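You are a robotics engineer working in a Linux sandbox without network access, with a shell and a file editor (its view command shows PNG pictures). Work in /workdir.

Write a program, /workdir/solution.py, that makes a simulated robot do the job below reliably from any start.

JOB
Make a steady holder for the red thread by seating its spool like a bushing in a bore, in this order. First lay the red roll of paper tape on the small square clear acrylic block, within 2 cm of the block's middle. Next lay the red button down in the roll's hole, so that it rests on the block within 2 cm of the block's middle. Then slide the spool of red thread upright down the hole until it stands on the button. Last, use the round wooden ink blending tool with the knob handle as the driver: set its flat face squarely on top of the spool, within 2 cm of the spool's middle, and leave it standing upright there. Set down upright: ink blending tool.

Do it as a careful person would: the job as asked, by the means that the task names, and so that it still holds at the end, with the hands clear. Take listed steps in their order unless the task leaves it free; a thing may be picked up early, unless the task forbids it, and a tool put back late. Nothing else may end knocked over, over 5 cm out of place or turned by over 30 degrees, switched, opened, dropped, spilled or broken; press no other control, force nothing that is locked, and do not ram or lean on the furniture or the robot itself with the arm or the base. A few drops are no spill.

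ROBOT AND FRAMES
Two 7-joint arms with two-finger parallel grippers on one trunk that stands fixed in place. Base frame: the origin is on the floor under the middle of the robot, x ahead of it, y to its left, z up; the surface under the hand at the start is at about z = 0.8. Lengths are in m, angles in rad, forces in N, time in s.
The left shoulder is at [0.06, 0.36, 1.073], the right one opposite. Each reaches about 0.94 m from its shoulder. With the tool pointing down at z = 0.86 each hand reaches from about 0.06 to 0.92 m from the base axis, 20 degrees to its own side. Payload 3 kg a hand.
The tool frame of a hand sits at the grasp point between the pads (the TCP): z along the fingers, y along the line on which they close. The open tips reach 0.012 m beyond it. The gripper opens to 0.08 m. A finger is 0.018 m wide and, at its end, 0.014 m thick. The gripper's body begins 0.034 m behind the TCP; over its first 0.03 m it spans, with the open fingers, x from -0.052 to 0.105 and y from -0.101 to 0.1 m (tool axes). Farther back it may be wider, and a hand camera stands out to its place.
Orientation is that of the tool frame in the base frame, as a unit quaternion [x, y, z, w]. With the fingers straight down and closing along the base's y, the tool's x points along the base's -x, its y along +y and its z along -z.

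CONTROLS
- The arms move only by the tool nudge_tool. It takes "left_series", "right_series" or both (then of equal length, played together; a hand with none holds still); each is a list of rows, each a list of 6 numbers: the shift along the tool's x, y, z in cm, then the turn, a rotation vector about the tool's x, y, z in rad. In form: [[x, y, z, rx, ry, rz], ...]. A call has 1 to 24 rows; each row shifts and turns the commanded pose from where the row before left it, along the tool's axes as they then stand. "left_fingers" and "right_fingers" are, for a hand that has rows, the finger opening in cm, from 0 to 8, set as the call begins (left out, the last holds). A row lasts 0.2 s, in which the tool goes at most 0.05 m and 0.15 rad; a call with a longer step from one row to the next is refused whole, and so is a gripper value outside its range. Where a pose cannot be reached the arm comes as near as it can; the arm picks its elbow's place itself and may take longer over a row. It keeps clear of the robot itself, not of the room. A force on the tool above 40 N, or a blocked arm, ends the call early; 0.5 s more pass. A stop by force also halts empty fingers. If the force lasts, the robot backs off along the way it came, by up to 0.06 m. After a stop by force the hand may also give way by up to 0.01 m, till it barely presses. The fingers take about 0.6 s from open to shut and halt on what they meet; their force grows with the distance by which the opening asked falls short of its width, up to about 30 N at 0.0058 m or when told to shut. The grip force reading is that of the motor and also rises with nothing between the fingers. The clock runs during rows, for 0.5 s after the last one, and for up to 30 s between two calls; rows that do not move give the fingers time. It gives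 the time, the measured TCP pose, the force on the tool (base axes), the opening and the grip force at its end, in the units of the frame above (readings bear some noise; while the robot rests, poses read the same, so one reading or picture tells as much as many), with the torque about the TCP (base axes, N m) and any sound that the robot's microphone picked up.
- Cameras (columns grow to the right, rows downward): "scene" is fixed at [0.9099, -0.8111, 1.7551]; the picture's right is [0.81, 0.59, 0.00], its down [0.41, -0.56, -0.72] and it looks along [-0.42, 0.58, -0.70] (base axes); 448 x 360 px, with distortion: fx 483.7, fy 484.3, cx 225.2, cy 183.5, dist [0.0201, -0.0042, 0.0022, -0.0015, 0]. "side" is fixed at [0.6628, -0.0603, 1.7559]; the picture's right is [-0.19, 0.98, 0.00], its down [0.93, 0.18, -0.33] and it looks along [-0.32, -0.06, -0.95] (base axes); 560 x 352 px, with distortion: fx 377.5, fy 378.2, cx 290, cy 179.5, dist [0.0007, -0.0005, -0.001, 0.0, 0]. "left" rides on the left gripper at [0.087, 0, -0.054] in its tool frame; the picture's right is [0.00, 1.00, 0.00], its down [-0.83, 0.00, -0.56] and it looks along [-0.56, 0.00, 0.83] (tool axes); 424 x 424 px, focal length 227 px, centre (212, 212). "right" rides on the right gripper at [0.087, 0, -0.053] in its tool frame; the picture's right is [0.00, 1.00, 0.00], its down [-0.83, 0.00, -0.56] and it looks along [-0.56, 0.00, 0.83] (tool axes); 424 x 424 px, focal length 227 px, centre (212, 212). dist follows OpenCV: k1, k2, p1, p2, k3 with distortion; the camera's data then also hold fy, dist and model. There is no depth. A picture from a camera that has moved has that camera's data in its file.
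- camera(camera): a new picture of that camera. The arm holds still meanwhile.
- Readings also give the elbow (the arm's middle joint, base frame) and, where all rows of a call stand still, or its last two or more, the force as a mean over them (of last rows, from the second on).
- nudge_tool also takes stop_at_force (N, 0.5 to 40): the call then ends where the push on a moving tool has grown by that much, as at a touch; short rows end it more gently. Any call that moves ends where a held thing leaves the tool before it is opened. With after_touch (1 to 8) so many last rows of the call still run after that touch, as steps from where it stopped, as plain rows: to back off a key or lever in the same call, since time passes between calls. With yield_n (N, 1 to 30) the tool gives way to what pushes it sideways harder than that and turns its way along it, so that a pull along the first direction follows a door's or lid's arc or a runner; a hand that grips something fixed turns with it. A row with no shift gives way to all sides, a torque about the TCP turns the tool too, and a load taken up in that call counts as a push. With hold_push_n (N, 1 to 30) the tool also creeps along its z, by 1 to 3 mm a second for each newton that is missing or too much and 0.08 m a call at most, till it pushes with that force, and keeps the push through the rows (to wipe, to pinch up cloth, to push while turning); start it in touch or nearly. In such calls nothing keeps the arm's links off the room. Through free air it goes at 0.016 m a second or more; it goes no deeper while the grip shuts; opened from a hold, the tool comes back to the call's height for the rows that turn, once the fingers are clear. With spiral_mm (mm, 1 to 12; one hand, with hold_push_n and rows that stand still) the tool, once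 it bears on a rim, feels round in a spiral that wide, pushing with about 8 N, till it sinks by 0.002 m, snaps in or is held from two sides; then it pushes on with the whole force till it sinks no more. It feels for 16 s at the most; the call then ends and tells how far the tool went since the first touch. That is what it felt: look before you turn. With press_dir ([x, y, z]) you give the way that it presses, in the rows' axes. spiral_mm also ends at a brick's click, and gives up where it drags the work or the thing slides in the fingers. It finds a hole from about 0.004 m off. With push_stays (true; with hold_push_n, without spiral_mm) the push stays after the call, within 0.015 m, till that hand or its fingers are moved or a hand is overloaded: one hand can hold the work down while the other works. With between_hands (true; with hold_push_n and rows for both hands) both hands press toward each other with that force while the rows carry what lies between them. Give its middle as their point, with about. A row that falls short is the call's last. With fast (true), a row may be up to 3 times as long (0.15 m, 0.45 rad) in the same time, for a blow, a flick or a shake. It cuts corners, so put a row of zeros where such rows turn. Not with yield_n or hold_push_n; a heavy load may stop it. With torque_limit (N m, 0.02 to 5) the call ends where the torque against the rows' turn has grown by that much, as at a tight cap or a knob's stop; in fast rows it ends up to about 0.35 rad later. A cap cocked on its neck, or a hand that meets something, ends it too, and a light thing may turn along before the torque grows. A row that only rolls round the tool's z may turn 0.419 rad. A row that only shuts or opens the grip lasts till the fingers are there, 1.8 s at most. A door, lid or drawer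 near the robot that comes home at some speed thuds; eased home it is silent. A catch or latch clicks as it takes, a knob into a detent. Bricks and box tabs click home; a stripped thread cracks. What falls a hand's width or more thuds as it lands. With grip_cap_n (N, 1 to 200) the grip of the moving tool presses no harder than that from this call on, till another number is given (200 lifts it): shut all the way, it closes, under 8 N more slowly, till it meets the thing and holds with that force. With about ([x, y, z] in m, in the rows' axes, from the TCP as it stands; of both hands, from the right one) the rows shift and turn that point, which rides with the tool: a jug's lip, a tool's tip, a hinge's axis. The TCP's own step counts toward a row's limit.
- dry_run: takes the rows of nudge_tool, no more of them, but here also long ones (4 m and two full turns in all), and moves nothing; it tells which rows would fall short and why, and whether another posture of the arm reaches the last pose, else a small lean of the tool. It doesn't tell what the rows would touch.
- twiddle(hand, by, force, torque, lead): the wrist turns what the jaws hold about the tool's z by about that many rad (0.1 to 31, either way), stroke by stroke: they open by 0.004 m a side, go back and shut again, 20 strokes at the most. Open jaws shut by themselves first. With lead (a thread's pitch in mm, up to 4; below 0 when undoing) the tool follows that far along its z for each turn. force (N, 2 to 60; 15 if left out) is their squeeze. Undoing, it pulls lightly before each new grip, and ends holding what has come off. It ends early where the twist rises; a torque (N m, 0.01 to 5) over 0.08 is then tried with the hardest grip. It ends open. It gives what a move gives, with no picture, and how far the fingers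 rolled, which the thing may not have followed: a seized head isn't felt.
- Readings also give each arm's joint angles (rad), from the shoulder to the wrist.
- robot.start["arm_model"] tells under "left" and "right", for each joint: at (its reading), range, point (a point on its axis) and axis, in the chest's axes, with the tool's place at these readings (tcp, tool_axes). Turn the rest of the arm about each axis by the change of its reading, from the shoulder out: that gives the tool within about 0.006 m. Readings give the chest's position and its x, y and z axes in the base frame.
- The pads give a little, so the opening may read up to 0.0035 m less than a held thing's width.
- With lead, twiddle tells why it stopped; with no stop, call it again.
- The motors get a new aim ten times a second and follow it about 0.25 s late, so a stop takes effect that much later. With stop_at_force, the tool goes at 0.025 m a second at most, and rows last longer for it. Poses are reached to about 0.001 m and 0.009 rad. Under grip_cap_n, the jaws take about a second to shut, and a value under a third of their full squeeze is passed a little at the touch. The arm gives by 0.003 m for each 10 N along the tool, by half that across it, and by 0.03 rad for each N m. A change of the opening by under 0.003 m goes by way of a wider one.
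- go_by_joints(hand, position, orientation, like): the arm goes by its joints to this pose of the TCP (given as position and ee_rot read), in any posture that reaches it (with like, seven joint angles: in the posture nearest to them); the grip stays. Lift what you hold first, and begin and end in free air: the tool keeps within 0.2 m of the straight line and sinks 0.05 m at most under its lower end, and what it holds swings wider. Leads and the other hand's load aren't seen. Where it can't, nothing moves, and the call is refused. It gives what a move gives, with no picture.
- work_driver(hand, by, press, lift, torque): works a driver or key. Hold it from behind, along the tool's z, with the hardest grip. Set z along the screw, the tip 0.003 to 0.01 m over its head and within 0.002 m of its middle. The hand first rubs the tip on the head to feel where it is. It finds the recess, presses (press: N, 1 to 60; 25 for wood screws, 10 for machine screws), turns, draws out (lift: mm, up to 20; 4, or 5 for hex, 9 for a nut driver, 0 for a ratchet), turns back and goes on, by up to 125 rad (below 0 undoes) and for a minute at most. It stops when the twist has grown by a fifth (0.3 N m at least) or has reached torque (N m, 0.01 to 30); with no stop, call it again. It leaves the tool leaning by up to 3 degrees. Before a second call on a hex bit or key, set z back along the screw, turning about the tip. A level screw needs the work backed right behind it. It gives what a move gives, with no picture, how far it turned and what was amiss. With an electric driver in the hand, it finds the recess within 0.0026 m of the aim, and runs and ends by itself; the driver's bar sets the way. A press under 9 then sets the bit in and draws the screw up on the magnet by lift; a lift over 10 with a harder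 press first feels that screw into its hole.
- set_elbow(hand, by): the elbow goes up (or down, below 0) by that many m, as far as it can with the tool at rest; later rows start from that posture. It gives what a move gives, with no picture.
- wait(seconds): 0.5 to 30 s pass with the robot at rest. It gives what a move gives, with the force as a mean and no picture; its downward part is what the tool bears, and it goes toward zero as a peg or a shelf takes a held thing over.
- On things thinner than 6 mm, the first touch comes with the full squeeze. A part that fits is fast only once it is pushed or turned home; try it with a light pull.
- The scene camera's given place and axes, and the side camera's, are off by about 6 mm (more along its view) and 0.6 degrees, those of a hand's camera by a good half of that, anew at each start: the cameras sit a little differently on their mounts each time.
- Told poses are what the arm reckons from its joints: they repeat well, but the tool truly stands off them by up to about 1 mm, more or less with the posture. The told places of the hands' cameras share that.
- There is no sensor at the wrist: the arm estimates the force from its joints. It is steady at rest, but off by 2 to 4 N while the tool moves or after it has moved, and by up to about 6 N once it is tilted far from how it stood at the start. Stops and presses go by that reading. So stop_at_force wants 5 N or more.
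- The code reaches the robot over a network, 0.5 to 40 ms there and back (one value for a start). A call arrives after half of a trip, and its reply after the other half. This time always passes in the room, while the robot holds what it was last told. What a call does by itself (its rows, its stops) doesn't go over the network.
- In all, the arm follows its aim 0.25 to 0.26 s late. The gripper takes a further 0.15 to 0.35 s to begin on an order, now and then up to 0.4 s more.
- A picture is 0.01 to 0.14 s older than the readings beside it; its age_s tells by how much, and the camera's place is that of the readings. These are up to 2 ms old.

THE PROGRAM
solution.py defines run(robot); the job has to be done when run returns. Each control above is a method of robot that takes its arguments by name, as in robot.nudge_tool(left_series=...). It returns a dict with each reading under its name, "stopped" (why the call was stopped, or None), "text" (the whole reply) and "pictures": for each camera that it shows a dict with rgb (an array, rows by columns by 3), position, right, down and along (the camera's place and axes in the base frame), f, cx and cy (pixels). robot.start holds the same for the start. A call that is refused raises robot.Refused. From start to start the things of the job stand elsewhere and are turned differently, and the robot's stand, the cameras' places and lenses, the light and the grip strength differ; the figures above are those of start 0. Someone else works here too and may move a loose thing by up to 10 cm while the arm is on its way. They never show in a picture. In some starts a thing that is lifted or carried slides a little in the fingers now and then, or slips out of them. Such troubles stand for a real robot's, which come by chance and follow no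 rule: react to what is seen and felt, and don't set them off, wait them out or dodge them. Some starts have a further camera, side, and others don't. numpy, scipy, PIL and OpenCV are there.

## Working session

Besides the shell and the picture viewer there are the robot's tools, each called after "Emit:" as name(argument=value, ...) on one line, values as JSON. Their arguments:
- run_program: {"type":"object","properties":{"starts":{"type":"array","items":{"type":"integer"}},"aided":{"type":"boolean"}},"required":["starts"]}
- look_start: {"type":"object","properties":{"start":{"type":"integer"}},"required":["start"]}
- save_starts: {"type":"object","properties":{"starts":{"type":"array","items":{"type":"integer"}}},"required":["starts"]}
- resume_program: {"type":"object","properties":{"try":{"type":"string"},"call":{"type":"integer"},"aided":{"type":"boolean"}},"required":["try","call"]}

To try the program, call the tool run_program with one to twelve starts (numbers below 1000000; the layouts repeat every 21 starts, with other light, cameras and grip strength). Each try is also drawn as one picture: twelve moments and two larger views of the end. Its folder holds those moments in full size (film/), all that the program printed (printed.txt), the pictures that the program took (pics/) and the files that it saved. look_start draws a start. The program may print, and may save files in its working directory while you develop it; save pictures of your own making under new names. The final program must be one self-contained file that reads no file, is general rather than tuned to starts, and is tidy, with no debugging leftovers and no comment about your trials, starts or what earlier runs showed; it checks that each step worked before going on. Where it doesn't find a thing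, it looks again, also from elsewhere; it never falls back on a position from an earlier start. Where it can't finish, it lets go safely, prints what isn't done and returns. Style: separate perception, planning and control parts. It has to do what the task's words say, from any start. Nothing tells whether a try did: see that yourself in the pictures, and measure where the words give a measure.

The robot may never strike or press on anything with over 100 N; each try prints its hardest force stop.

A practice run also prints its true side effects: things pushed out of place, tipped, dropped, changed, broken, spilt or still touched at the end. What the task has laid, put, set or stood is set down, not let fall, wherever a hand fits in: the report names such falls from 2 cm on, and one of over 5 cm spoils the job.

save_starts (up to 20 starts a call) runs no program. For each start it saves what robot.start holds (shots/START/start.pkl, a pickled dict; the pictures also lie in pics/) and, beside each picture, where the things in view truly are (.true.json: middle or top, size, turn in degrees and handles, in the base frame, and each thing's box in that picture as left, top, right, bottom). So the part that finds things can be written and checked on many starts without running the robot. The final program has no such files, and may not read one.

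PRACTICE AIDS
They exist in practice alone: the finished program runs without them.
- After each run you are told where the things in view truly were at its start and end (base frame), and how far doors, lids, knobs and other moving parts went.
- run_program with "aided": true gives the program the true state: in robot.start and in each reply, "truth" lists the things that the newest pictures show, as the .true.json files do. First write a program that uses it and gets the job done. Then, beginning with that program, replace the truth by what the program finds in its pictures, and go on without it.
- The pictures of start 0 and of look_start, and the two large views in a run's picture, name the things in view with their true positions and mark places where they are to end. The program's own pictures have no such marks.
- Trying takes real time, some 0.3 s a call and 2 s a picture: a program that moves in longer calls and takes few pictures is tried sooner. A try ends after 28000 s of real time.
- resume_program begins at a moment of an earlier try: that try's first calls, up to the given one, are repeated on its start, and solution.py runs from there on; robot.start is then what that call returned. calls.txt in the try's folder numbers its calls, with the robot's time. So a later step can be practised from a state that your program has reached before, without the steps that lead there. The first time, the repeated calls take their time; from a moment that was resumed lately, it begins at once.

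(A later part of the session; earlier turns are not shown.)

```bash
cd /workdir; cat src/20_perception.py
```

```text
# =====================================================================================
# Perception
# =====================================================================================

BRIGHTNESS_WEIGHT = 0.1  # shadows change the brightness, so it counts for less than the hue
MISFIT_WEIGHTS = np.array([1.0, 1.0, 2.0])
OVERSAMPLING = 4
SEARCH_TILE = 32         # px
UPRIGHT = 0.045          # the slant up to which a thing counts as upright
SQUARE_5 = np.ones((5, 5), np.uint8)
PERCHES = (0.0, 7 * MM, 14 * MM, 29 * MM)  # heights over the table at which a fallen thing is tried


class Camera:
    """A hand camera and its mount, which is refined from sightings of things at rest."""

    MOUNT_DOUBT = np.array([4 * MM] * 3 + [0.007] * 3)
    SIGHTING_DOUBT = 0.25  # px

    def __init__(self, picture, tcp, tool_axes):
        axes = np.column_stack([picture[key] for key in ("right", "down", "along")])
        self.told_place = tool_axes.T @ (np.asarray(picture["position"]) - tcp)
        self.told_axes = Rotation.from_matrix(tool_axes.T @ axes).as_matrix()
        self.focal = picture["f"]
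        self.centre = np.array([picture["cx"], picture["cy"]]) - 0.5
        self.error = np.zeros(6)  # shift and turn of the mount in the tool frame
        self.calibrated = False

    def frame(self, tcp, tool_axes):
        turn = Rotation.from_rotvec(self.error[3:]).as_matrix()
        return tcp + tool_axes @ (self.told_place + self.error[:3]), tool_axes @ turn @ self.told_axes

    def calibrate(self, sightings):
        """Fit the mount to (view, body) sightings of one thing; False if they do not agree."""
        marks = [(view, view.project(body.top)) for view, body in sightings]
        top = np.mean([body.top for _, body in sightings], axis=0)
        before = self.error

        def misses(unknowns):
            self.error = unknowns[:6] * self.MOUNT_DOUBT
            point = top + MM * np.append(unknowns[6:], 0)
            off = [(view.project(point) - pixel) / self.SIGHTING_DOUBT for view, pixel in marks]
            return np.concatenate(off + [unknowns[:6]])

        fit = least_squares(misses, np.zeros(8))
        agree = np.abs(misses(fit.x)).max() < 4
        if not agree:
            self.error = before
        return agree


@dataclass
class View:
    """A picture of a hand camera, with the hand's pose, opening and load when it was taken."""
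    rgb: np.ndarray
    camera: Camera
    tcp: np.ndarray
    tool_axes: np.ndarray
    opening: float
    carried: list

    @property
    def eye(self):
        return self.camera.frame(self.tcp, self.tool_axes)[0]

    def project(self, points):
        eye, axes = self.camera.frame(self.tcp, self.tool_axes)
        local = (points - eye) @ axes
        return self.camera.focal * local[..., :2] / np.maximum(local[..., 2:], 10 * MM) + self.camera.centre

    def cast(self, pixel, z):
        """The point at height z that a pixel shows, or None if its ray does not go down to z."""
        eye, axes = self.camera.frame(self.tcp, self.tool_axes)
        ray = axes @ np.append((pixel - self.camera.centre) / self.camera.focal, 1.0)
        return eye + ray * (z - eye[2]) / ray[2] if ray[2] < -0.2 else None

    def shows(self, point):
        column, row = np.round(self.project(point)).astype(int)
        rows, columns = self.free.shape
        return 0 <= row < rows and 0 <= column < columns and bool(self.free[row, column])

    @cached_property
    def free(self):
        """1 where the hand is not in the way."""
        mask = np.ones(self.rgb.shape[:2], np.uint8)
        pad = (2 if self.camera.calibrated else 6) * MM
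        inner = self.opening / 2
        parts = [[(x, y, -34 * MM + pad) for x in (-0.1, 32 * MM) for y in (-0.1, 0.1)]]
        for side in (-1, 1):
            corners = [(inner - pad, 13 * MM + pad), (inner + 14 * MM + pad, 13 * MM + pad),
                       (inner - pad, -34 * MM), (inner + 30 * MM + pad, -34 * MM)]
            parts.append([(x, side * y, z) for x in (-10 * MM - pad, 10 * MM + pad) for y, z in corners])
        for part in parts:
            pixels = self.project(self.tcp + np.array(part) @ self.tool_axes.T)
            cv2.fillConvexPoly(mask, cv2.convexHull(np.round(pixels).astype(np.int32)), 0)
        return mask

    @cached_property
    def colours(self):
        """Per pixel green / red, blue / red and weighted log brightness, balanced on the table."""
        red, green, blue = cv2.split(cv2.GaussianBlur(self.rgb.astype(np.float32), (0, 0), 0.6) + 4)
        hue = np.dstack([green / red, blue / red]).clip(0, 1.3)
        wooden = (hue[..., 0] > 0.68) & (hue[..., 1] < np.minimum(0.85, hue[..., 0] - 0.07)) & (self.free > 0)
        if wooden.mean() > 0.1:
            hue *= np.array(TABLE[:2]) / np.median(hue[wooden], axis=0)
        return np.dstack([hue, BRIGHTNESS_WEIGHT * np.log(red / np.median(red))]).astype(np.float32)

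    def from_above(self, layer, points):
        """A picture layer looked up at a grid of points; beyond the picture it is zero."""
        pixels = self.project(points).astype(np.float32)
        return cv2.remap(layer, pixels[..., 0], pixels[..., 1], cv2.INTER_LINEAR)


def level_grid(centre, half_side, step, turn=0.0):
    """Points of a level square round centre; rows advance along the compass angle turn."""
    offsets = step * np.arange(-round(half_side / step), round(half_side / step) + 1)
    return centre + offsets[:, None, None] * level(turn) + offsets[None, :, None] * level(turn + np.pi / 2)


def colour_code(colour):
    return np.array([colour[0], colour[1], BRIGHTNESS_WEIGHT * np.log(colour[2])], np.float32)


def visible_bands(view, body):
    """A body's bands as (pixel points, colour), in the order in which they cover each other."""
    ring = body.ring(1.0, 0.0) - body.foot
    outline = body.shape.outline
    rings = view.project(np.array([body.point(MM * h) + MM * r * ring for r, h, _ in outline]))
    eye_height = (view.eye - body.foot) @ body.axis / MM
    bands = []
    for index, ((r0, h0, _), (r1, h1, colour)) in enumerate(zip(outline, outline[1:])):
        if h0 != h1 or (r0 > r1) == (eye_height > h0):
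            bands.append((abs((h0 + h1) / 2 - eye_height), max(r0, r1), index, colour))
    return [(rings[index:index + 2].reshape(-1, 2), colour) for _, _, index, colour in sorted(bands, reverse=True)]


def paint(bands, corner, size):
    """For each colour, the share of each pixel that it covers in a window of the picture."""
    palette = sorted({colour for _, colour in bands})
    canvas = np.zeros((size[1] * OVERSAMPLING, size[0] * OVERSAMPLING), np.uint8)
    for points, colour in bands:
        fine = np.round(((points - corner + 0.5) * OVERSAMPLING - 0.5) * 16).astype(np.int32)
        cv2.fillConvexPoly(canvas, cv2.convexHull(fine), palette.index(colour) + 1, shift=4)
    shares = [cv2.resize((canvas == index + 1).astype(np.float32), tuple(size), interpolation=cv2.INTER_AREA)
              for index in range(len(palette))]
    return palette, np.dstack(shares)


def window(layer, corner, size):
    """A part of a picture layer; beyond the picture it is zero."""
    shift = np.array([[1, 0, -corner[0]], [0, 1, -corner[1]]], np.float32)
    return cv2.warpAffine(layer, shift, tuple(size), flags=cv2.INTER_NEAREST)


class Template:
    """How a stack of bodies, the lowest first, and a narrow border round it should look in a view.

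    Pixels that the hand or other bodies take up are left out.
    """

    def __init__(self, view, stack, others=()):
        self.view = view
        points = np.vstack([points for body in stack for points, _ in visible_bands(view, body)])
        points = points.clip(-100, np.array(view.free.shape[::-1]) + 100)
        border = int(np.clip(5 * MM * view.camera.focal / np.linalg.norm(stack[-1].middle - view.eye), 4, 7))
        self.corner = np.floor(points.min(axis=0)).astype(int) - border
        self.size = np.ceil(points.max(axis=0)).astype(int) + border + 1 - self.corner
        palette, shares = self.draw(stack)
        self.colours = np.array([colour_code(colour) for colour in palette + [TABLE]])
        self.cover = shares.sum(axis=2)
        self.mask = cv2.distanceTransform((self.cover < 0.5).astype(np.uint8), cv2.DIST_L2, 3) <= border
        self.seen = self.mask & (window(view.free, self.corner, self.size) > 0)
        solid = shares[..., [colour != HOLLOW for colour in palette]].sum(axis=2)
        for other in [*others, *view.carried]:
            if all(other.shape is not body.shape for body in stack):
                taken = cv2.dilate(paint(visible_bands(view, other), self.corner, self.size)[1].sum(axis=2), SQUARE_5) > 0.1
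                if other.middle[2] < stack[0].middle[2]:
                    taken &= cv2.erode(solid, SQUARE_5) < 0.9
                self.seen &= ~taken

    def draw(self, stack):
        palette, shares = paint([band for body in stack for band in visible_bands(self.view, body)], self.corner, self.size)
        self.shares = cv2.GaussianBlur(np.dstack([shares, 1 - shares.sum(axis=2)]), (0, 0), 1.0)
        return palette, shares

    def samples(self):
        return self.shares[self.seen], window(self.view.colours, self.corner, self.size)[self.seen]

    def adopt_colours(self):
        """Take each part's colour from the picture, so that only the outline is compared."""
        shares, found = self.samples()
        pull = 3 * np.eye(len(self.colours))
        self.colours = np.linalg.solve(shares.T @ shares + pull, shares.T @ found + pull @ self.colours)

    def misfit(self, stack):
        """What is left of the picture when the best colouring of a slightly moved stack is taken from it."""
        self.draw(stack)
        shares, found = self.samples()
        colours = np.linalg.solve(shares.T @ shares + 0.1 * np.eye(shares.shape[1]), shares.T @ found)
        return ((shares @ colours - found) * MISFIT_WEIGHTS).ravel()

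    def best_shift(self, reach, mask):
        """The shift in px, up to reach, at which the template is most like the picture, and that likeness."""
        scene = window(self.view.colours, self.corner - reach, self.size + 2 * reach)
        scene[window(self.view.free, self.corner - reach, self.size + 2 * reach) == 0] = self.colours[-1]
        likeness = cv2.matchTemplate(scene, (self.shares @ self.colours).astype(np.float32),
                                     cv2.TM_CCOEFF_NORMED, mask=mask.astype(np.uint8))
        likeness = np.nan_to_num(likeness, posinf=0, neginf=0)
        row, column = np.unravel_index(likeness.argmax(), likeness.shape)
        shift = np.array([column, row], float) - reach
        if 0 < min(row, column) and max(row, column) < 2 * reach:
            for axis, (before, peak, after) in enumerate((likeness[row, column - 1:column + 2],
                                                          likeness[row - 1:row + 2, column])):
                shift[axis] += 0.5 * (after - before) / max(2 * peak - before - after, 1e-6)
        return shift, likeness[row, column]

    def score(self):
        """Likeness of the picture to the thing's own colours, marked down if it is too faint."""
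        shares, found = self.samples()
        around = shares[:, -1] > 0.9
        if around.sum() < 10 or self.cover[self.seen].sum() < 0.4 * self.cover.sum():
            return 0.0
        expected = shares @ np.vstack([self.colours[:-1], np.median(found[around], axis=0)])
        expected, found = expected - expected.mean(axis=0), found - found.mean(axis=0)
        shared = np.sum(expected * found)
        strength = shared / np.sum(expected ** 2)
        return float(shared / np.sqrt(np.sum(expected ** 2) * np.sum(found ** 2) + 1e-9) * np.clip(strength / 0.45, 0, 1))


def shifted(view, body, shift):
    """The body slid at its height so that its picture moves by shift px."""
    middle = view.cast(view.project(body.middle) + shift, body.middle[2])
    return body if middle is None else body.moved(middle - body.middle)


def fit(view, guess, reach=8, others=()):
    """The guess slid at its height to where it fits the view best, with its score."""
    body = guess
    for round_ in range(4):
        template = Template(view, [body], others)
        if template.seen.sum() < 30:
            return replace(body, score=0.0)
        if round_:
            template.adopt_colours()
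        body = shifted(view, body, template.best_shift(2 if round_ else reach, template.seen)[0])
    return replace(body, score=Template(view, [body], others).score())


def align(view, body, others=()):
    """A lying body turned and slid to where it fits the view best."""
    for step in (0.2, 0.1, 0.05) if body.lying else ():
        body = max((fit(view, body.turned(angle * UP), 3, others) for angle in (-step, 0, step)), key=lambda body: body.score)
    return body


def in_work_area(point):
    return all(low < value < high for value, (low, high) in zip(point, WORK_AREA))


def search(view, shape, lying=False):
    """Wherever in a view the shape seems to stand or lie on the table, the best match first."""
    rows, columns = view.free.shape
    warmest = min(colour[1] for _, _, colour in shape.outline[1:])
    warm = (view.colours[..., 1] < 0.3 * warmest + 0.7 * TABLE[1]) & (view.free > 0)
    promising = cv2.dilate(warm.astype(np.uint8), np.ones((2 * SEARCH_TILE,) * 2))
    hits = []
    for row, column, stance in product(range(SEARCH_TILE // 2, rows, SEARCH_TILE),
                                       range(SEARCH_TILE // 2, columns, SEARCH_TILE), resting(shape, lying)):
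        if not promising[row, column]:
            continue
        middle = view.cast(np.array([column, row]), stance.middle[2])
        if middle is None or not in_work_area(middle) or np.linalg.norm(middle - view.eye) > 0.65:
            continue
        guess = stance.moved(middle - stance.middle)
        template = Template(view, [guess])
        shift, likeness = template.best_shift(SEARCH_TILE // 2 + 1, template.mask)
        if likeness > 0.45:
            hits.append(replace(shifted(view, guess, shift), score=likeness))
    hits.sort(key=lambda hit: -hit.score)
    return [align(view, body) for body in distinct(fit(view, hit, reach=3) for hit in hits[:40])[:6]]


def distinct(bodies):
    """The bodies by falling score, without repeats of one place."""
    kept = []
    for body in sorted(bodies, key=lambda body: -body.score):
        if all(gap(body.middle, other.middle) > 15 * MM for other in kept):
            kept.append(body)
    return kept


@dataclass(frozen=True)
class Block:
    """The clear block: the middle of its top face and how well it matched."""
    middle: np.ndarray
    score: float


def block_scores(view, points, step):
    """For each point of a level grid, how clearly a square of the block's size dims the ground there."""
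    light = np.log(view.from_above(view.rgb.astype(np.float32).mean(axis=2), points) + 4)
    light = cv2.morphologyEx(light, cv2.MORPH_CLOSE, np.ones((round(7 * MM / step),) * 2))
    layers = np.dstack([light, view.from_above(view.colours, points)[..., :2],
                        view.from_above(view.free.astype(np.float32), points)])
    inner, outer, third = (round(length / step) for length in
                           (BLOCK_SIDE / 2 - 3 * MM, BLOCK_SIDE / 2 + 6 * MM, BLOCK_SIDE / 3))
    sides = []
    for axis in (0, 1):
        strips = cv2.blur(layers, (third | 1, 3) if axis == 0 else (3, third | 1))
        for side in (-1, 1):
            inside, outside = (np.roll(strips, side * distance, axis) for distance in (inner, outer))
            dimming = outside[..., 0] - inside[..., 0]
            tint = np.abs(outside[..., 1:3] - inside[..., 1:3]).max(axis=2)
            clear = np.minimum((0.9 - dimming) / 0.3, (0.2 - tint) / 0.08)
            edge = np.minimum(np.tanh(dimming / 0.13), clear).clip(-0.5, 1)
            edge *= np.minimum(inside[..., 3], outside[..., 3]) > 0.99
            sides.append(sum(np.roll(edge, along, 1 - axis) for along in (-third, 0, third)) / 3)
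    total = 0.7 * np.mean(sides, axis=0) + 0.3 * np.min(sides, axis=0)
    total[:outer], total[-outer:], total[:, :outer], total[:, -outer:] = 0, 0, 0, 0
    return cv2.GaussianBlur(total, (0, 0), 1.0)


def search_blocks(view, centre, half_side, step=1.5 * MM):
    """Wherever round centre the clear block seems to lie, the best match first."""
    found = []
    for turn in np.radians(np.arange(0, 90, 7.5)):
        points = level_grid(at_height(centre, TABLE_Z + BLOCK_HEIGHT / 2), half_side + BLOCK_SIDE, step, turn)
        scores = block_scores(view, points, step)
        peaks = (scores >= cv2.dilate(scores, np.ones((15, 15)))) & (scores > 0.3)
        found += [Block(point, float(score)) for point, score in zip(points[peaks], scores[peaks])
                  if in_work_area(point) and gap(point, centre) <= half_side]
    return distinct(found)


def rank(views, shape, fallen=False):
    """Likely places of a thing, the best first, judged by all the views that show them.

    A thing that has fallen may also lie on its side, or on top of something else.
    """
    def judged(lead):
        scores = [fit(view, lead, reach=5).score for view in views
                  if view.shows(lead.middle) and np.linalg.norm(lead.middle - view.eye) < 0.55]
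        scores = [score for score in scores if score > 0]
        return replace(lead, score=(sum(scores) + 0.5) / (len(scores) + 1))

    leads = []
    for view, lying in product(views, (False, True) if fallen else (False,)):
        for body in search(view, shape, lying):
            ray = view.eye - body.middle
            leads += [judged(body.moved(ray * rise / ray[2])) for rise in (PERCHES if fallen else (0.0,))
                      if body.score > 0.5]
    return [lead for lead in distinct(leads) if lead.score > 0.5]


def rank_blocks(views):
    """Likely places of the clear block, the best first, judged by the best two views of each."""
    found = [search_blocks(view, view.cast(view.camera.centre, TABLE_Z), 0.35, 2 * MM) for view in views]
    leads = []
    for lead in distinct(sum(found, [])):
        scores = sorted(max([block.score for block in blocks if gap(block.middle, lead.middle) < 20 * MM], default=0.3)
                        for blocks in found)
        leads.append(replace(lead, score=float(np.mean(scores[-2:]))))
    return [lead for lead in distinct(leads) if lead.score > 0.45]


def triangulate(views, guess, others=()):
    """The body placed in all three directions from views of different sides; None if they disagree."""
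    body = align(views[0], fit(views[0], guess, 14, others), others) if guess.lying else guess
    for first in (True, False):
        fits = [fit(view, body, 14 if first else 4, others) for view in views]
        rays = [found.middle - view.eye for view, found in zip(views, fits)]
        sideways = [AXES - np.outer(ray, ray) / (ray @ ray) for ray in rays]
        middle = np.linalg.solve(sum(sideways), sum(flat @ view.eye for flat, view in zip(sideways, views)))
        score = float(np.mean([found.score for found in fits]))
        if np.linalg.norm(middle - body.middle) > 40 * MM or score < 0.3:
            return None
        body = replace(body.moved(middle - body.middle), score=score)
        if first and body.shape.tall:
            body = polish(views, [body], slides(0, AXES) + tilts(0, body.across), others)[0]
            body = body.turned(-body.tilt) if body.slant < UPRIGHT else body
    miss = max(np.linalg.norm(flat @ (middle - view.eye)) for flat, view in zip(sideways, views))
    return body if miss < 1.5 * MM and body.score >= body.shape.least_score else None


def polish(views, stack, freedoms, others=()):
    """A stack of bodies moved by least squares to where its drawing matches the views best.

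    Each freedom names a body by its index, and a shift and a turn of one small step.
    """
    def nudged(amounts):
        bodies = list(stack)
        for amount, (index, shift, turn) in zip(amounts, freedoms):
            bodies[index] = bodies[index].moved(amount * shift).turned(amount * turn)
        return bodies

    def misfit(amounts):
        return np.concatenate([template.misfit(nudged(amounts)) for template in templates])

    amounts = np.zeros(len(freedoms))
    for _ in range(12):
        templates = [Template(view, nudged(amounts), others) for view in views]
        slopes = np.column_stack([misfit(amounts + step) - misfit(amounts - step) for step in np.eye(len(amounts))]) / 2
        left = misfit(amounts)
        weights = (1 + (left / 0.1) ** 2) ** -0.5
        change = np.linalg.lstsq(slopes * weights[:, None], -left * weights, rcond=None)[0].clip(-5, 5)
        amounts += 1.4 * change
        if np.abs(change).max() < 0.1:
            break
    return nudged(amounts)


def slides(index, directions):
    return [(index, 0.3 * MM * direction, np.zeros(3)) for direction in directions]


def tilts(index, axes):
    return [(index, np.zeros(3), 0.015 * axis) for axis in axes]


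def clutter_round(view, body):
    """Points near a thing where something other than the bare table shows."""
    points = level_grid(at_height(body.middle, body.ground + 3 * MM), 70 * MM, 2 * MM)
    own = paint(visible_bands(view, body), np.zeros(2), view.free.shape[::-1])[1].sum(axis=2)
    seen = view.from_above(view.free * (cv2.dilate(own, np.ones((7, 7))) == 0), points) > 0
    hue = view.from_above(view.colours, points)[..., :2]
    return points[seen & (np.abs(hue - TABLE[:2]).max(axis=2) > 0.17)]


def recognise(view, guess, others):
    """The thing at the guessed place or, if it has been moved, near it; None if it does not show."""
    body = fit(view, guess, 14, others)
    if body.score >= guess.shape.least_score:
        return body
    leads = [fit(view, lead, 3, others) for lead in search(view, guess.shape) if gap(lead.foot, guess.foot) < 0.16]
    return next((lead for lead in distinct(leads) if lead.score >= guess.shape.least_score), None)


def fit_load(view, others):
    """The held body as it shows between the fingers, with its score."""
    body = view.carried[0]
    template = Template(view, [body], others)
    body = shifted(view, body, template.best_shift(12, template.seen)[0])
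    freedoms = slides(0, AXES) + tilts(0, body.across) if body.shape.tall else slides(0, AXES[:2])
    body = polish([view], [body], freedoms, others)[0]
    return replace(body, score=Template(view, [body], others).score())


def fit_landed(view, support, load, others):
    """A support and the held body that has touched down on it, as one view shows them together."""
    ray = view.eye - load.middle
    load = load.moved(ray * (support.top[2] - load.foot[2]) / ray[2])
    return polish([view], [support, load], slides(0, AXES[:2]) + slides(1, AXES[:2]) + tilts(1, load.across), others)


def fit_stack(views, support, body):
    """The exact place of a support, and the exact place and tilt of what stands on it."""
    return polish(views, [support, body], slides(0, AXES) + slides(1, AXES) + tilts(1, body.across))


def button_in_hole(view, roll):
    """Whether a view from straight above shows the button lying flat in the roll's hole."""
    points = level_grid(roll.point(BUTTON.height), 14 * MM, 0.5 * MM)
    offsets = points - roll.point(BUTTON.height)
    red = (view.from_above(view.colours, points)[..., 0] < 0.66) & (np.linalg.norm(offsets, axis=2) < 13 * MM)
    share = red.sum() * (0.5 * MM) ** 2 / (np.pi * BUTTON.radius ** 2)
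    return share > 0.7 and np.linalg.norm(offsets[red].mean(axis=0)) < 4 * MM
```

```bash
cd /workdir; cat src/30_planning.py src/40_control.py
```

```text
# =====================================================================================
# Planning
# =====================================================================================

FINGERS_DOWN = Rotation.from_quat([0, 1, 0, 0])
WRIST_BEHIND_TCP = 0.207
WRIST_OFFSET = 0.088
WRIST_REACH = (0.235, 0.708)  # nearest and farthest from the shoulder, with a margin
TURN_RANGE = (-1.8, 3.35)     # that the last joint allows, counted from the arm's own direction
TURN_STEP = 0.13              # per row
FINGERTIP = 12.6 * MM         # beyond the TCP
FINGER_WIDTH = 18 * MM
FINGER_ROOM = 16 * MM         # opening beyond a thing's width when taking it or letting it go
LEANS = (0.0, 0.25, 0.42, 0.6)
LOOK_DISTANCE = 85 * MM       # from the TCP to the top of what is looked at
CAMERA_PLACE = np.array([87, 0, -54]) * MM  # in the tool frame
UNDER_CAMERA = 82 * MM        # along the tool's x
CARRY_GAP = 30 * MM           # over the table and its low clutter; a load is kept low in case it slips
PASSING_GAP = 10 * MM         # from the things of the job


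@dataclass(frozen=True)
class Pose:
    """A pose of the TCP.

    The camera looks along the compass angle heading, lean raises its side of the hand, and bank
    tips the hand sideways.
    """
    position: np.ndarray
    heading: float
    lean: float = 0.0
    bank: float = 0.0

    @property
    def axes(self):
        return (FINGERS_DOWN * Rotation.from_euler("ZYX", [-self.heading, self.lean, self.bank])).as_matrix()

    def facing(self, axes):
        """With other tool axes; the heading changes by less than half a turn."""
        back, lean, bank = (FINGERS_DOWN.inv() * Rotation.from_matrix(axes)).as_euler("ZYX")
        turn = (np.pi - back - self.heading) % (2 * np.pi) - np.pi
        return Pose(self.position, self.heading + turn, lean, bank)

    def turned(self, turn):
        return self.facing(Rotation.from_rotvec(turn).as_matrix() @ self.axes)

    def moved(self, shift):
        return replace(self, position=self.position + shift)

    def at_least(self, z):
        return replace(self, position=at_height(self.position, max(z, self.position[2])))


@dataclass(frozen=True)
class Reach:
    """Where an arm can go. spin is the way, +1 or -1, in which its last joint turns farther."""
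    shoulder: np.ndarray
    spin: float

    def bearing(self, point):
        return float(np.arctan2(point[1] - self.shoulder[1], point[0] - self.shoulder[0]))

    def heading(self, point, turn):
        return self.bearing(point) + self.spin * turn

    def headings(self, point):
        return self.heading(point, np.radians(np.arange(-90, 181, 15)))

    def stretch(self, pose):
        """The distance from the shoulder to the wrist."""
        along = pose.axes[:, 2]
        flange = pose.position - WRIST_BEHIND_TCP * along - self.shoulder
        outward = flange - (flange @ along) * along
        return float(np.linalg.norm(flange - WRIST_OFFSET * outward / np.linalg.norm(outward)))

    def margin(self, pose):
        """How far a pose lies within reach; below zero it does not."""
        if not TURN_RANGE[0] <= self.spin * (pose.heading - self.bearing(pose.position)) <= TURN_RANGE[1]:
            return -1.0
        return min(self.stretch(pose) - WRIST_REACH[0], WRIST_REACH[1] - self.stretch(pose))

    def path(self, start, goal, step):
        """Poses from start to goal that swing round the shoulder and keep within the arm's length."""
        first, last = (np.array([gap(pose.position, self.shoulder), self.bearing(pose.position), pose.position[2],
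                                 pose.heading, pose.lean, pose.bank]) for pose in (start, goal))
        longest = max(WRIST_REACH[1], self.stretch(start), self.stretch(goal))

        def between(radius, bearing, z, *angles):
            pose = Pose(at_height(self.shoulder + radius * level(bearing), z), *angles)
            return pose.moved(-level(bearing) * max(0.0, self.stretch(pose) - longest))

        count = int(max(1, np.ceil(np.linalg.norm(goal.position - start.position) / step),
                        np.ceil(np.linalg.norm((last - first)[3:]) / TURN_STEP)))
        while True:
            poses = [between(*values) for values in np.linspace(first, last, count + 1)]
            if np.linalg.norm(np.diff([pose.position for pose in poses], axis=0), axis=1).max() < 1.05 * step:
                return poses[1:]
            count += 1


def vantage(point, heading, lean=0.0, ahead=0.0, distance=LOOK_DISTANCE):
    """The pose from which a point lies at (ahead, 0, distance) in the tool frame."""
    pose = Pose(point, heading, lean)
    return pose.moved(-pose.axes @ np.array([ahead, 0.0, distance]))


def vantages(reach, point, heading, lean, ahead, distance, lowest):
    """The reachable vantages on a point, from the given heading and all others."""
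    poses = (vantage(point, option, lean, ahead, distance).at_least(lowest) for option in [heading, *reach.headings(point)])
    return [pose for pose in poses if reach.margin(pose) > 0]


def survey_vantages(reach, point, heading, lowest, distance=LOOK_DISTANCE):
    """Up to three reachable poses that show a point aslant and from well apart, the handiest first."""
    options = []
    for lean, ahead in product((0.0, -0.3, 0.4), (0.0, -50 * MM, -90 * MM, UNDER_CAMERA)):
        for pose in vantages(reach, point, heading, lean, ahead, distance + max(0.0, -ahead) / 2, lowest):
            ray = pose.position + pose.axes @ CAMERA_PLACE - point
            ray /= np.linalg.norm(ray)
            cost = 0.3 * abs(pose.heading - heading) + 3 * abs(lean) + 15 * abs(ahead) + 10 * max(0.0, 0.4 - np.arccos(ray[2]))
            options.append((cost, pose, ray))
    poses = []
    while options and len(poses) < 3:
        _, pose, taken = min(options, key=lambda option: option[0])
        poses.append(pose)
        apart = [np.arccos(min(1.0, ray @ taken)) for _, _, ray in options]
        options = [(cost + 8 * max(0.0, 0.72 - angle), pose, ray)
                   for (cost, pose, ray), angle in zip(options, apart) if angle > 0.45]
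    return poses


def overhead_vantage(reach, point, heading, lowest):
    """A reachable pose with the camera straight over a point."""
    for lean in LEANS:
        poses = vantages(reach, point, heading, lean, CAMERA_PLACE[0] - 0.14 * np.tan(lean), LOOK_DISTANCE, lowest)
        if poses:
            return min(poses, key=lambda pose: abs(pose.heading - heading))
    raise Trouble(f"no camera can be brought over {point.round(3)}")


def aiming_vantages(reach, point, place, load, obstacles):
    """Poses beside a point from which it shows past a load: a low one, then higher ones."""
    poses = []
    for higher in (0.0, 35 * MM, 70 * MM):
        options = [lowest_pass(replace(place, position=point + aside * level(place.heading)), load, obstacles)
                   .moved(higher * UP) for aside in (60 * MM, 45 * MM, 25 * MM, 0.0)]
        poses += [pose for pose in options if reach.margin(pose) > 0][:1]
    return poses


def calibration_tour(reach, body, lowest):
    """Reachable poses that show a thing from many sides and in many parts of the picture."""
    tour = [vantage(body.top, reach.heading(body.foot, turn), 0.0, ahead, LOOK_DISTANCE + higher).at_least(lowest)
            for turn, ahead, higher in ((3.0, -0.05, 0), (2.2, 0.07, 0), (1.5, 0, 0.05), (0.6, 0.07, 0),
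                                        (-0.4, -0.06, 0), (-1.5, 0, 0))]
    return [pose for pose in tour if reach.margin(pose) > 0]


def tip_depth(lean):
    """How far the fingertips' lowest edge is under the TCP."""
    return FINGERTIP * np.cos(lean) + FINGER_WIDTH / 2 * abs(np.sin(lean))


def grip_pose(body, heading, lean):
    """The pose in which a standing thing is gripped; the fingertips end as low at any lean."""
    return Pose(body.point(body.shape.grip_height + tip_depth(lean) - FINGERTIP), heading, lean).turned(body.tilt)


def squared(pose, load):
    """The pose turned so that a load, given in the tool frame, stands upright."""
    return pose.turned(-replace(load, axis=pose.axes @ load.axis).tilt)


def hand_points(pose, opening, load=None):
    """Points on the fingers, under the palm and round the foot of a load (given in the tool frame)."""
    points = [(x, side * (opening / 2 + out), z) for side in (-1, 1) for x in (-9 * MM, 0, 9 * MM)
              for z, widest in ((FINGERTIP, 14 * MM), (0, 17 * MM), (-17 * MM, 28 * MM))
              for out in np.linspace(0, widest, 4)]
    points += product(np.linspace(-0.052, 0.105, 17), np.linspace(-0.1, 0.1, 21), [-34 * MM])
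    if load is not None:
        points += list(load.ring(load.shape.radius, 0.0))
    return pose.position + np.array(points) @ pose.axes.T


def clearance(points, obstacles):
    """The least distance from points, come down from above, to the given bodies."""
    least = 1.0
    for body in obstacles:
        spread = np.hypot(*body.axis[:2])
        for radius, height, _ in body.shape.outline:
            centre = body.point(MM * height)
            beside = np.hypot(*(points - centre)[:, :2].T) - MM * radius
            above = points[:, 2] - centre[2] - MM * radius * spread
            least = min(least, np.maximum(beside, above).min())
    return float(least)


def lowest_pass(pose, load, obstacles):
    """The pose at the least height at which the hand and its load are clear of everything."""
    points = hand_points(pose, load.shape.grip_width, load)
    rise = TABLE_Z + CARRY_GAP - points[:, 2].min()
    while clearance(points + rise * UP, obstacles) < PASSING_GAP:
        rise += 3 * MM
    return pose.moved(rise * UP)


def carry_route(reach, start, goal, load, obstacles):
    """Waypoints that keep a load low and lift it over what is in the way."""
    poses = [lowest_pass(pose, load, obstacles) for pose in [start, *reach.path(start, goal, 14 * MM)]]
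    heights = [pose.position[2] for pose in poses]
    floor = min(start.position[2], goal.position[2])
    return [pose.at_least(max(floor, *heights[max(0, index - 1):index + 2])) for index, pose in enumerate(poses)] + [goal]


def clutter_under(pose, opening, clutter):
    """The area in cm2 of unknown things at or just beside the places of the fingertips."""
    local = (clutter - pose.position) @ Pose(pose.position, pose.heading).axes
    under = (np.abs(local[:, 0]) < 13 * MM) & (np.abs(local[:, 1]) < opening / 2 + 19 * MM)
    return 0.04 * under.sum()


def best_grip(reach, body, lean, obstacles, clutter=None, near=None):
    """(cost, pose) of the best heading in which to hold a standing thing, or (inf, None)."""
    opening = body.shape.grip_width + FINGER_ROOM
    best = (np.inf, None)
    for heading in reach.headings(body.foot):
        pose = grip_pose(body, heading, lean)
        margin = min(reach.margin(pose), reach.margin(pose.moved(0.08 * UP)))
        room = clearance(hand_points(pose, opening), obstacles) if margin > 0 else -1
        if room > 1 * MM:
            cost = (0.2 * abs(heading - (reach.bearing(body.foot) if near is None else near))
                    + max(0, 15 * MM - room) / (3 * MM) + max(0, 30 * MM - margin) / (30 * MM))
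            if clutter is not None and body.shape.grip_height < 30 * MM:
                cost += clutter_under(pose, opening, clutter)
            best = min(best, (cost, pose), key=lambda option: option[0])
    return best


@dataclass(frozen=True)
class Transfer:
    """Which arm takes a thing in which pose, and in which pose it sets it down."""
    side: str
    pick: Pose
    place: Pose
    foot: np.ndarray  # where the thing is then to stand


def plan_transfer(reaches, body, foot, obstacles, favourite=None):
    """The easiest way to bring a standing thing's foot to a new place, or None."""
    plans = []
    for side, reach in reaches.items():
        for lean in LEANS:
            pick_lean = 0.0 if body.shape is BUTTON and lean < 0.5 else lean  # a button falls flat by itself
            pick_cost, pick = best_grip(reach, body, pick_lean, obstacles)
            place_cost, place = best_grip(reach, Body(body.shape, foot), lean, obstacles,
                                          near=reach.heading(foot, np.pi / 2))
            if pick and place:
                plans.append((pick_cost + place_cost + 6 * lean + 0.3 * (side != favourite), Transfer(side, pick, place, foot)))
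    return min(plans, key=lambda plan: plan[0], default=(0, None))[1]


def plan_relay(reaches, body, foot, spots, obstacles):
    """A transfer to one of the spots from which a thing can be brought on to foot, or None."""
    plans = (plan_transfer(reaches, body, spot, obstacles) for spot in spots
             if plan_transfer(reaches, Body(body.shape, spot), foot, obstacles))
    return next(filter(None, plans), None)


def side_grips(reach, body, obstacles):
    """Reachable grips on a lying thing that have its top toward the camera, the most useful first."""
    ends = [body] if body.shape.droop else [body, body.turned(np.pi * UP)]
    for lean, lying, turns in product((-0.26, -0.1, 0.05), ends, (0, -1, 1)):
        heading = np.arctan2(-lying.axis[1], -lying.axis[0]) + 2 * np.pi * turns
        pose = Pose(lying.point(body.shape.grip_height), heading, lean).at_least(body.ground + tip_depth(lean) + 1.2 * MM)
        room = clearance(hand_points(pose, body.shape.grip_width + FINGER_ROOM), obstacles)
        if min(reach.margin(pose), reach.margin(pose.moved(0.08 * UP))) > 0 and room > 1 * MM:
            yield pose, lying


def plan_righting(reaches, body, spots, obstacles):
    """A transfer that tips a lying thing up onto one of the spots, and the body as it is taken."""
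    lean = max(lean for lean in np.arange(0.8, 1.26, 0.05)
               if hand_points(Pose(body.shape.grip_height * UP, 0.0, lean), 0.0)[:, 2].min() > 10 * MM)
    plans = []
    for side, reach in reaches.items():
        for (pick, lying), spot, turn in product(list(side_grips(reach, body, obstacles))[:1], spots, (2.8, 2.4, 2.0)):
            place = Pose(spot + body.shape.grip_height * UP, reach.heading(spot, turn), lean)
            room = clearance(hand_points(place, body.shape.grip_width + FINGER_ROOM), obstacles)
            if min(reach.margin(place), reach.margin(place.moved(0.08 * UP))) > 0 and room > PASSING_GAP:
                plans.append((pick.lean, Transfer(side, pick, place, spot), lying))
    return min(plans, key=lambda plan: plan[0], default=(0, None, None))[1:]


def free_spots(home, taken):
    """Places on the table clear of the taken points: a thing's home, then places between the arms."""
    spots = [np.array([x, y, TABLE_Z]) for x in (0.42, 0.48, 0.36) for y in (0.0, 0.08, -0.08, 0.16, -0.16)]
    return [spot for spot in [home, *spots] if spot is not None
            and all(gap(spot, point) > (40 * MM if spot is home else 70 * MM) for point in taken)]


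def survey_stations(side, round_):
    """Poses from which one hand's camera sees its half of the table; each round differs."""
    sign = 1 if side == "left" else -1
    rounds = ([(x, 0.2, 1.08, 0.0) for x in (0.36, 0.52, 0.68)],
              [(0.40, 0.16, 1.03, -0.6), (0.42, 0.38, 1.03, 0.0), (0.62, 0.36, 1.03, 0.0), (0.66, 0.16, 1.03, -0.6)],
              [(0.36, 0.24, 1.14, 0.5), (0.55, 0.17, 1.14, -0.9), (0.72, 0.22, 1.14, 0.0)])
    return [Pose(np.array([x, sign * y, z]), sign * heading, 0.15) for x, y, z, heading in rounds[round_]]


def parking_pose(side):
    sign = 1 if side == "left" else -1
    return Pose(np.array([0.33, sign * 0.62, 1.12]), sign * 0.6)


# =====================================================================================
# Control
# =====================================================================================

FAST_STEP = 45 * MM   # per row of 0.2 s
CARRY_STEP = 16 * MM
TOUCH_STEP = 2 * MM
TOUCH_FORCE = 6.0
STIFFNESS = 2000.0    # of the arm against a push from below, in N / m
WIDE_OPEN = 80 * MM
MOST_ROWS = 24
DWELL_ROWS = 3     # for the arm to come to rest
SETTLE_GAIN = 0.7  # each stop scatters a little, so an error is not taken out in full


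def row(start, end):
    """The step from one pose to the next as the robot takes it: in the tool's axes, in cm and rad."""
    turn = Rotation.from_matrix(start.axes.T @ end.axes).as_rotvec()
    return [*map(float, 100 * (end.position - start.position) @ start.axes), *map(float, turn)]


class Arm:
    """One arm with its gripper and camera. It keeps track of the pose that it was last told."""

    def __init__(self, robot, side):
        self.robot, self.side = robot, side
        self.readings = start = robot.start
        model = start["arm_model"][side]
        shoulder = np.array(start["chest position"]) + np.array(model["point"][1]) @ np.array(start["chest axes"])
        self.reach = Reach(shoulder, float(np.sign(np.dot(model["axis"][6], model["tool_axes"][2]))))
        self.aim = Pose(self.tcp, 0.0)
        self.adopt_pose()
        self.camera = Camera(start["pictures"][side], self.tcp, self.axes)
        self.load = None  # the held body, in the tool frame

    @property
    def tcp(self):
        return np.array(self.readings[self.side + "_position"])

    @property
    def axes(self):
        return Rotation.from_quat(self.readings[self.side + "_ee_rot"]).as_matrix()

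    @property
    def opening(self):
        return self.readings[self.side + "_width"]

    @property
    def carried(self):
        """The held body in the base frame, as a list of one or none."""
        if self.load is None:
            return []
        return [replace(self.load, foot=self.tcp + self.axes @ self.load.foot, axis=self.axes @ self.load.axis)]

    def take(self, body):
        self.load = replace(body, foot=(body.foot - self.tcp) @ self.axes, axis=body.axis @ self.axes)

    def adopt_pose(self):
        """Take the measured pose as the aim, as the robot does when it is stopped."""
        self.aim = replace(self.aim, position=self.tcp).facing(self.axes)

    def play(self, poses, opening=None, **options):
        """Go through the poses, one a row; gives the reason if the robot stopped early."""
        for first in range(0, len(poses), MOST_ROWS):
            part = poses[first:first + MOST_ROWS]
            orders = {self.side + "_series": [row(*pair) for pair in zip([self.aim, *part], part)]}
            if opening is not None:
                orders[self.side + "_fingers"] = float(np.clip(100 * opening, 0, 8))
            try:
                self.readings = self.robot.nudge_tool(**orders, **options)
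            except self.robot.Refused as refusal:
                raise Trouble(f"the robot refused a move ({refusal})") from refusal
            self.aim = part[-1]
            if self.readings["stopped"]:
                self.adopt_pose()
                return self.readings["stopped"]
        return None

    def move(self, *waypoints, opening=None):
        """Go through poses in free air."""
        goal = waypoints[-1]
        for _ in range(3):
            step = FAST_STEP if self.load is None else CARRY_STEP
            poses = [pose for start, end in zip([self.aim, *waypoints], waypoints) for pose in self.reach.path(start, end, step)]
            stopped = self.play(poses + [goal] * DWELL_ROWS, opening)
            turn = Rotation.from_matrix(goal.axes.T @ self.axes).magnitude()
            if not stopped and np.linalg.norm(self.tcp - goal.position) < 4 * MM and turn < 0.025:
                return self.check_load()
            self.adopt_pose()
            self.check_load()
            if stopped:
                raise Trouble(f"the {self.side} arm was stopped ({stopped})")
            waypoints = [goal]
        raise Trouble(f"the {self.side} arm cannot reach {goal.position.round(3)}")

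    def travel(self, goal, height, opening=None):
        """Go to a pose by way of a safe height of the TCP."""
        if self.aim.position[2] < height - 2 * MM:
            self.move(self.aim.at_least(height))
        self.move(goal.at_least(height), opening=opening)
        if goal.position[2] < height:
            self.move(goal)

    def settle(self, position, local=np.zeros(3), within=0.4 * MM):
        """Take out the last level error of a point that is fixed in the tool frame."""
        for _ in range(4):
            error = at_height(position - self.tcp - self.axes @ local, 0.0)
            if np.linalg.norm(error) < within:
                break
            self.play([self.aim.moved(SETTLE_GAIN * error)] * (1 + DWELL_ROWS))

    def lower(self, depth, force=TOUCH_FORCE, step=TOUCH_STEP):
        """Go straight down by depth at most; True if the hand was stopped by a touch."""
        start = self.aim
        stopped = self.play(self.reach.path(start, start.moved(-depth * UP), step), stop_at_force=force)
        if stopped and "on the row's line" in stopped:
            self.aim = replace(start, position=at_height(start.position, self.tcp[2]))
        self.check_load()
        return bool(stopped)

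    def push(self, depth, force):
        """Push the load down by depth at most, then ease off to where it has got."""
        self.lower(depth + force / STIFFNESS, force, step=1 * MM)

    def set_opening(self, opening):
        """Move the fingers; False if a force on the hand stopped them."""
        return not self.play([self.aim], opening)

    def check_load(self):
        if self.load is not None and self.opening < self.load.shape.grip_width - 12 * MM:
            body, self.load = self.carried[0], None
            raise Slipped(body)

    def look(self):
        picture = self.robot.camera(camera=self.side)["pictures"][self.side]
        return View(np.asarray(picture["rgb"]), self.camera, self.tcp, self.axes, self.opening, self.carried)
```

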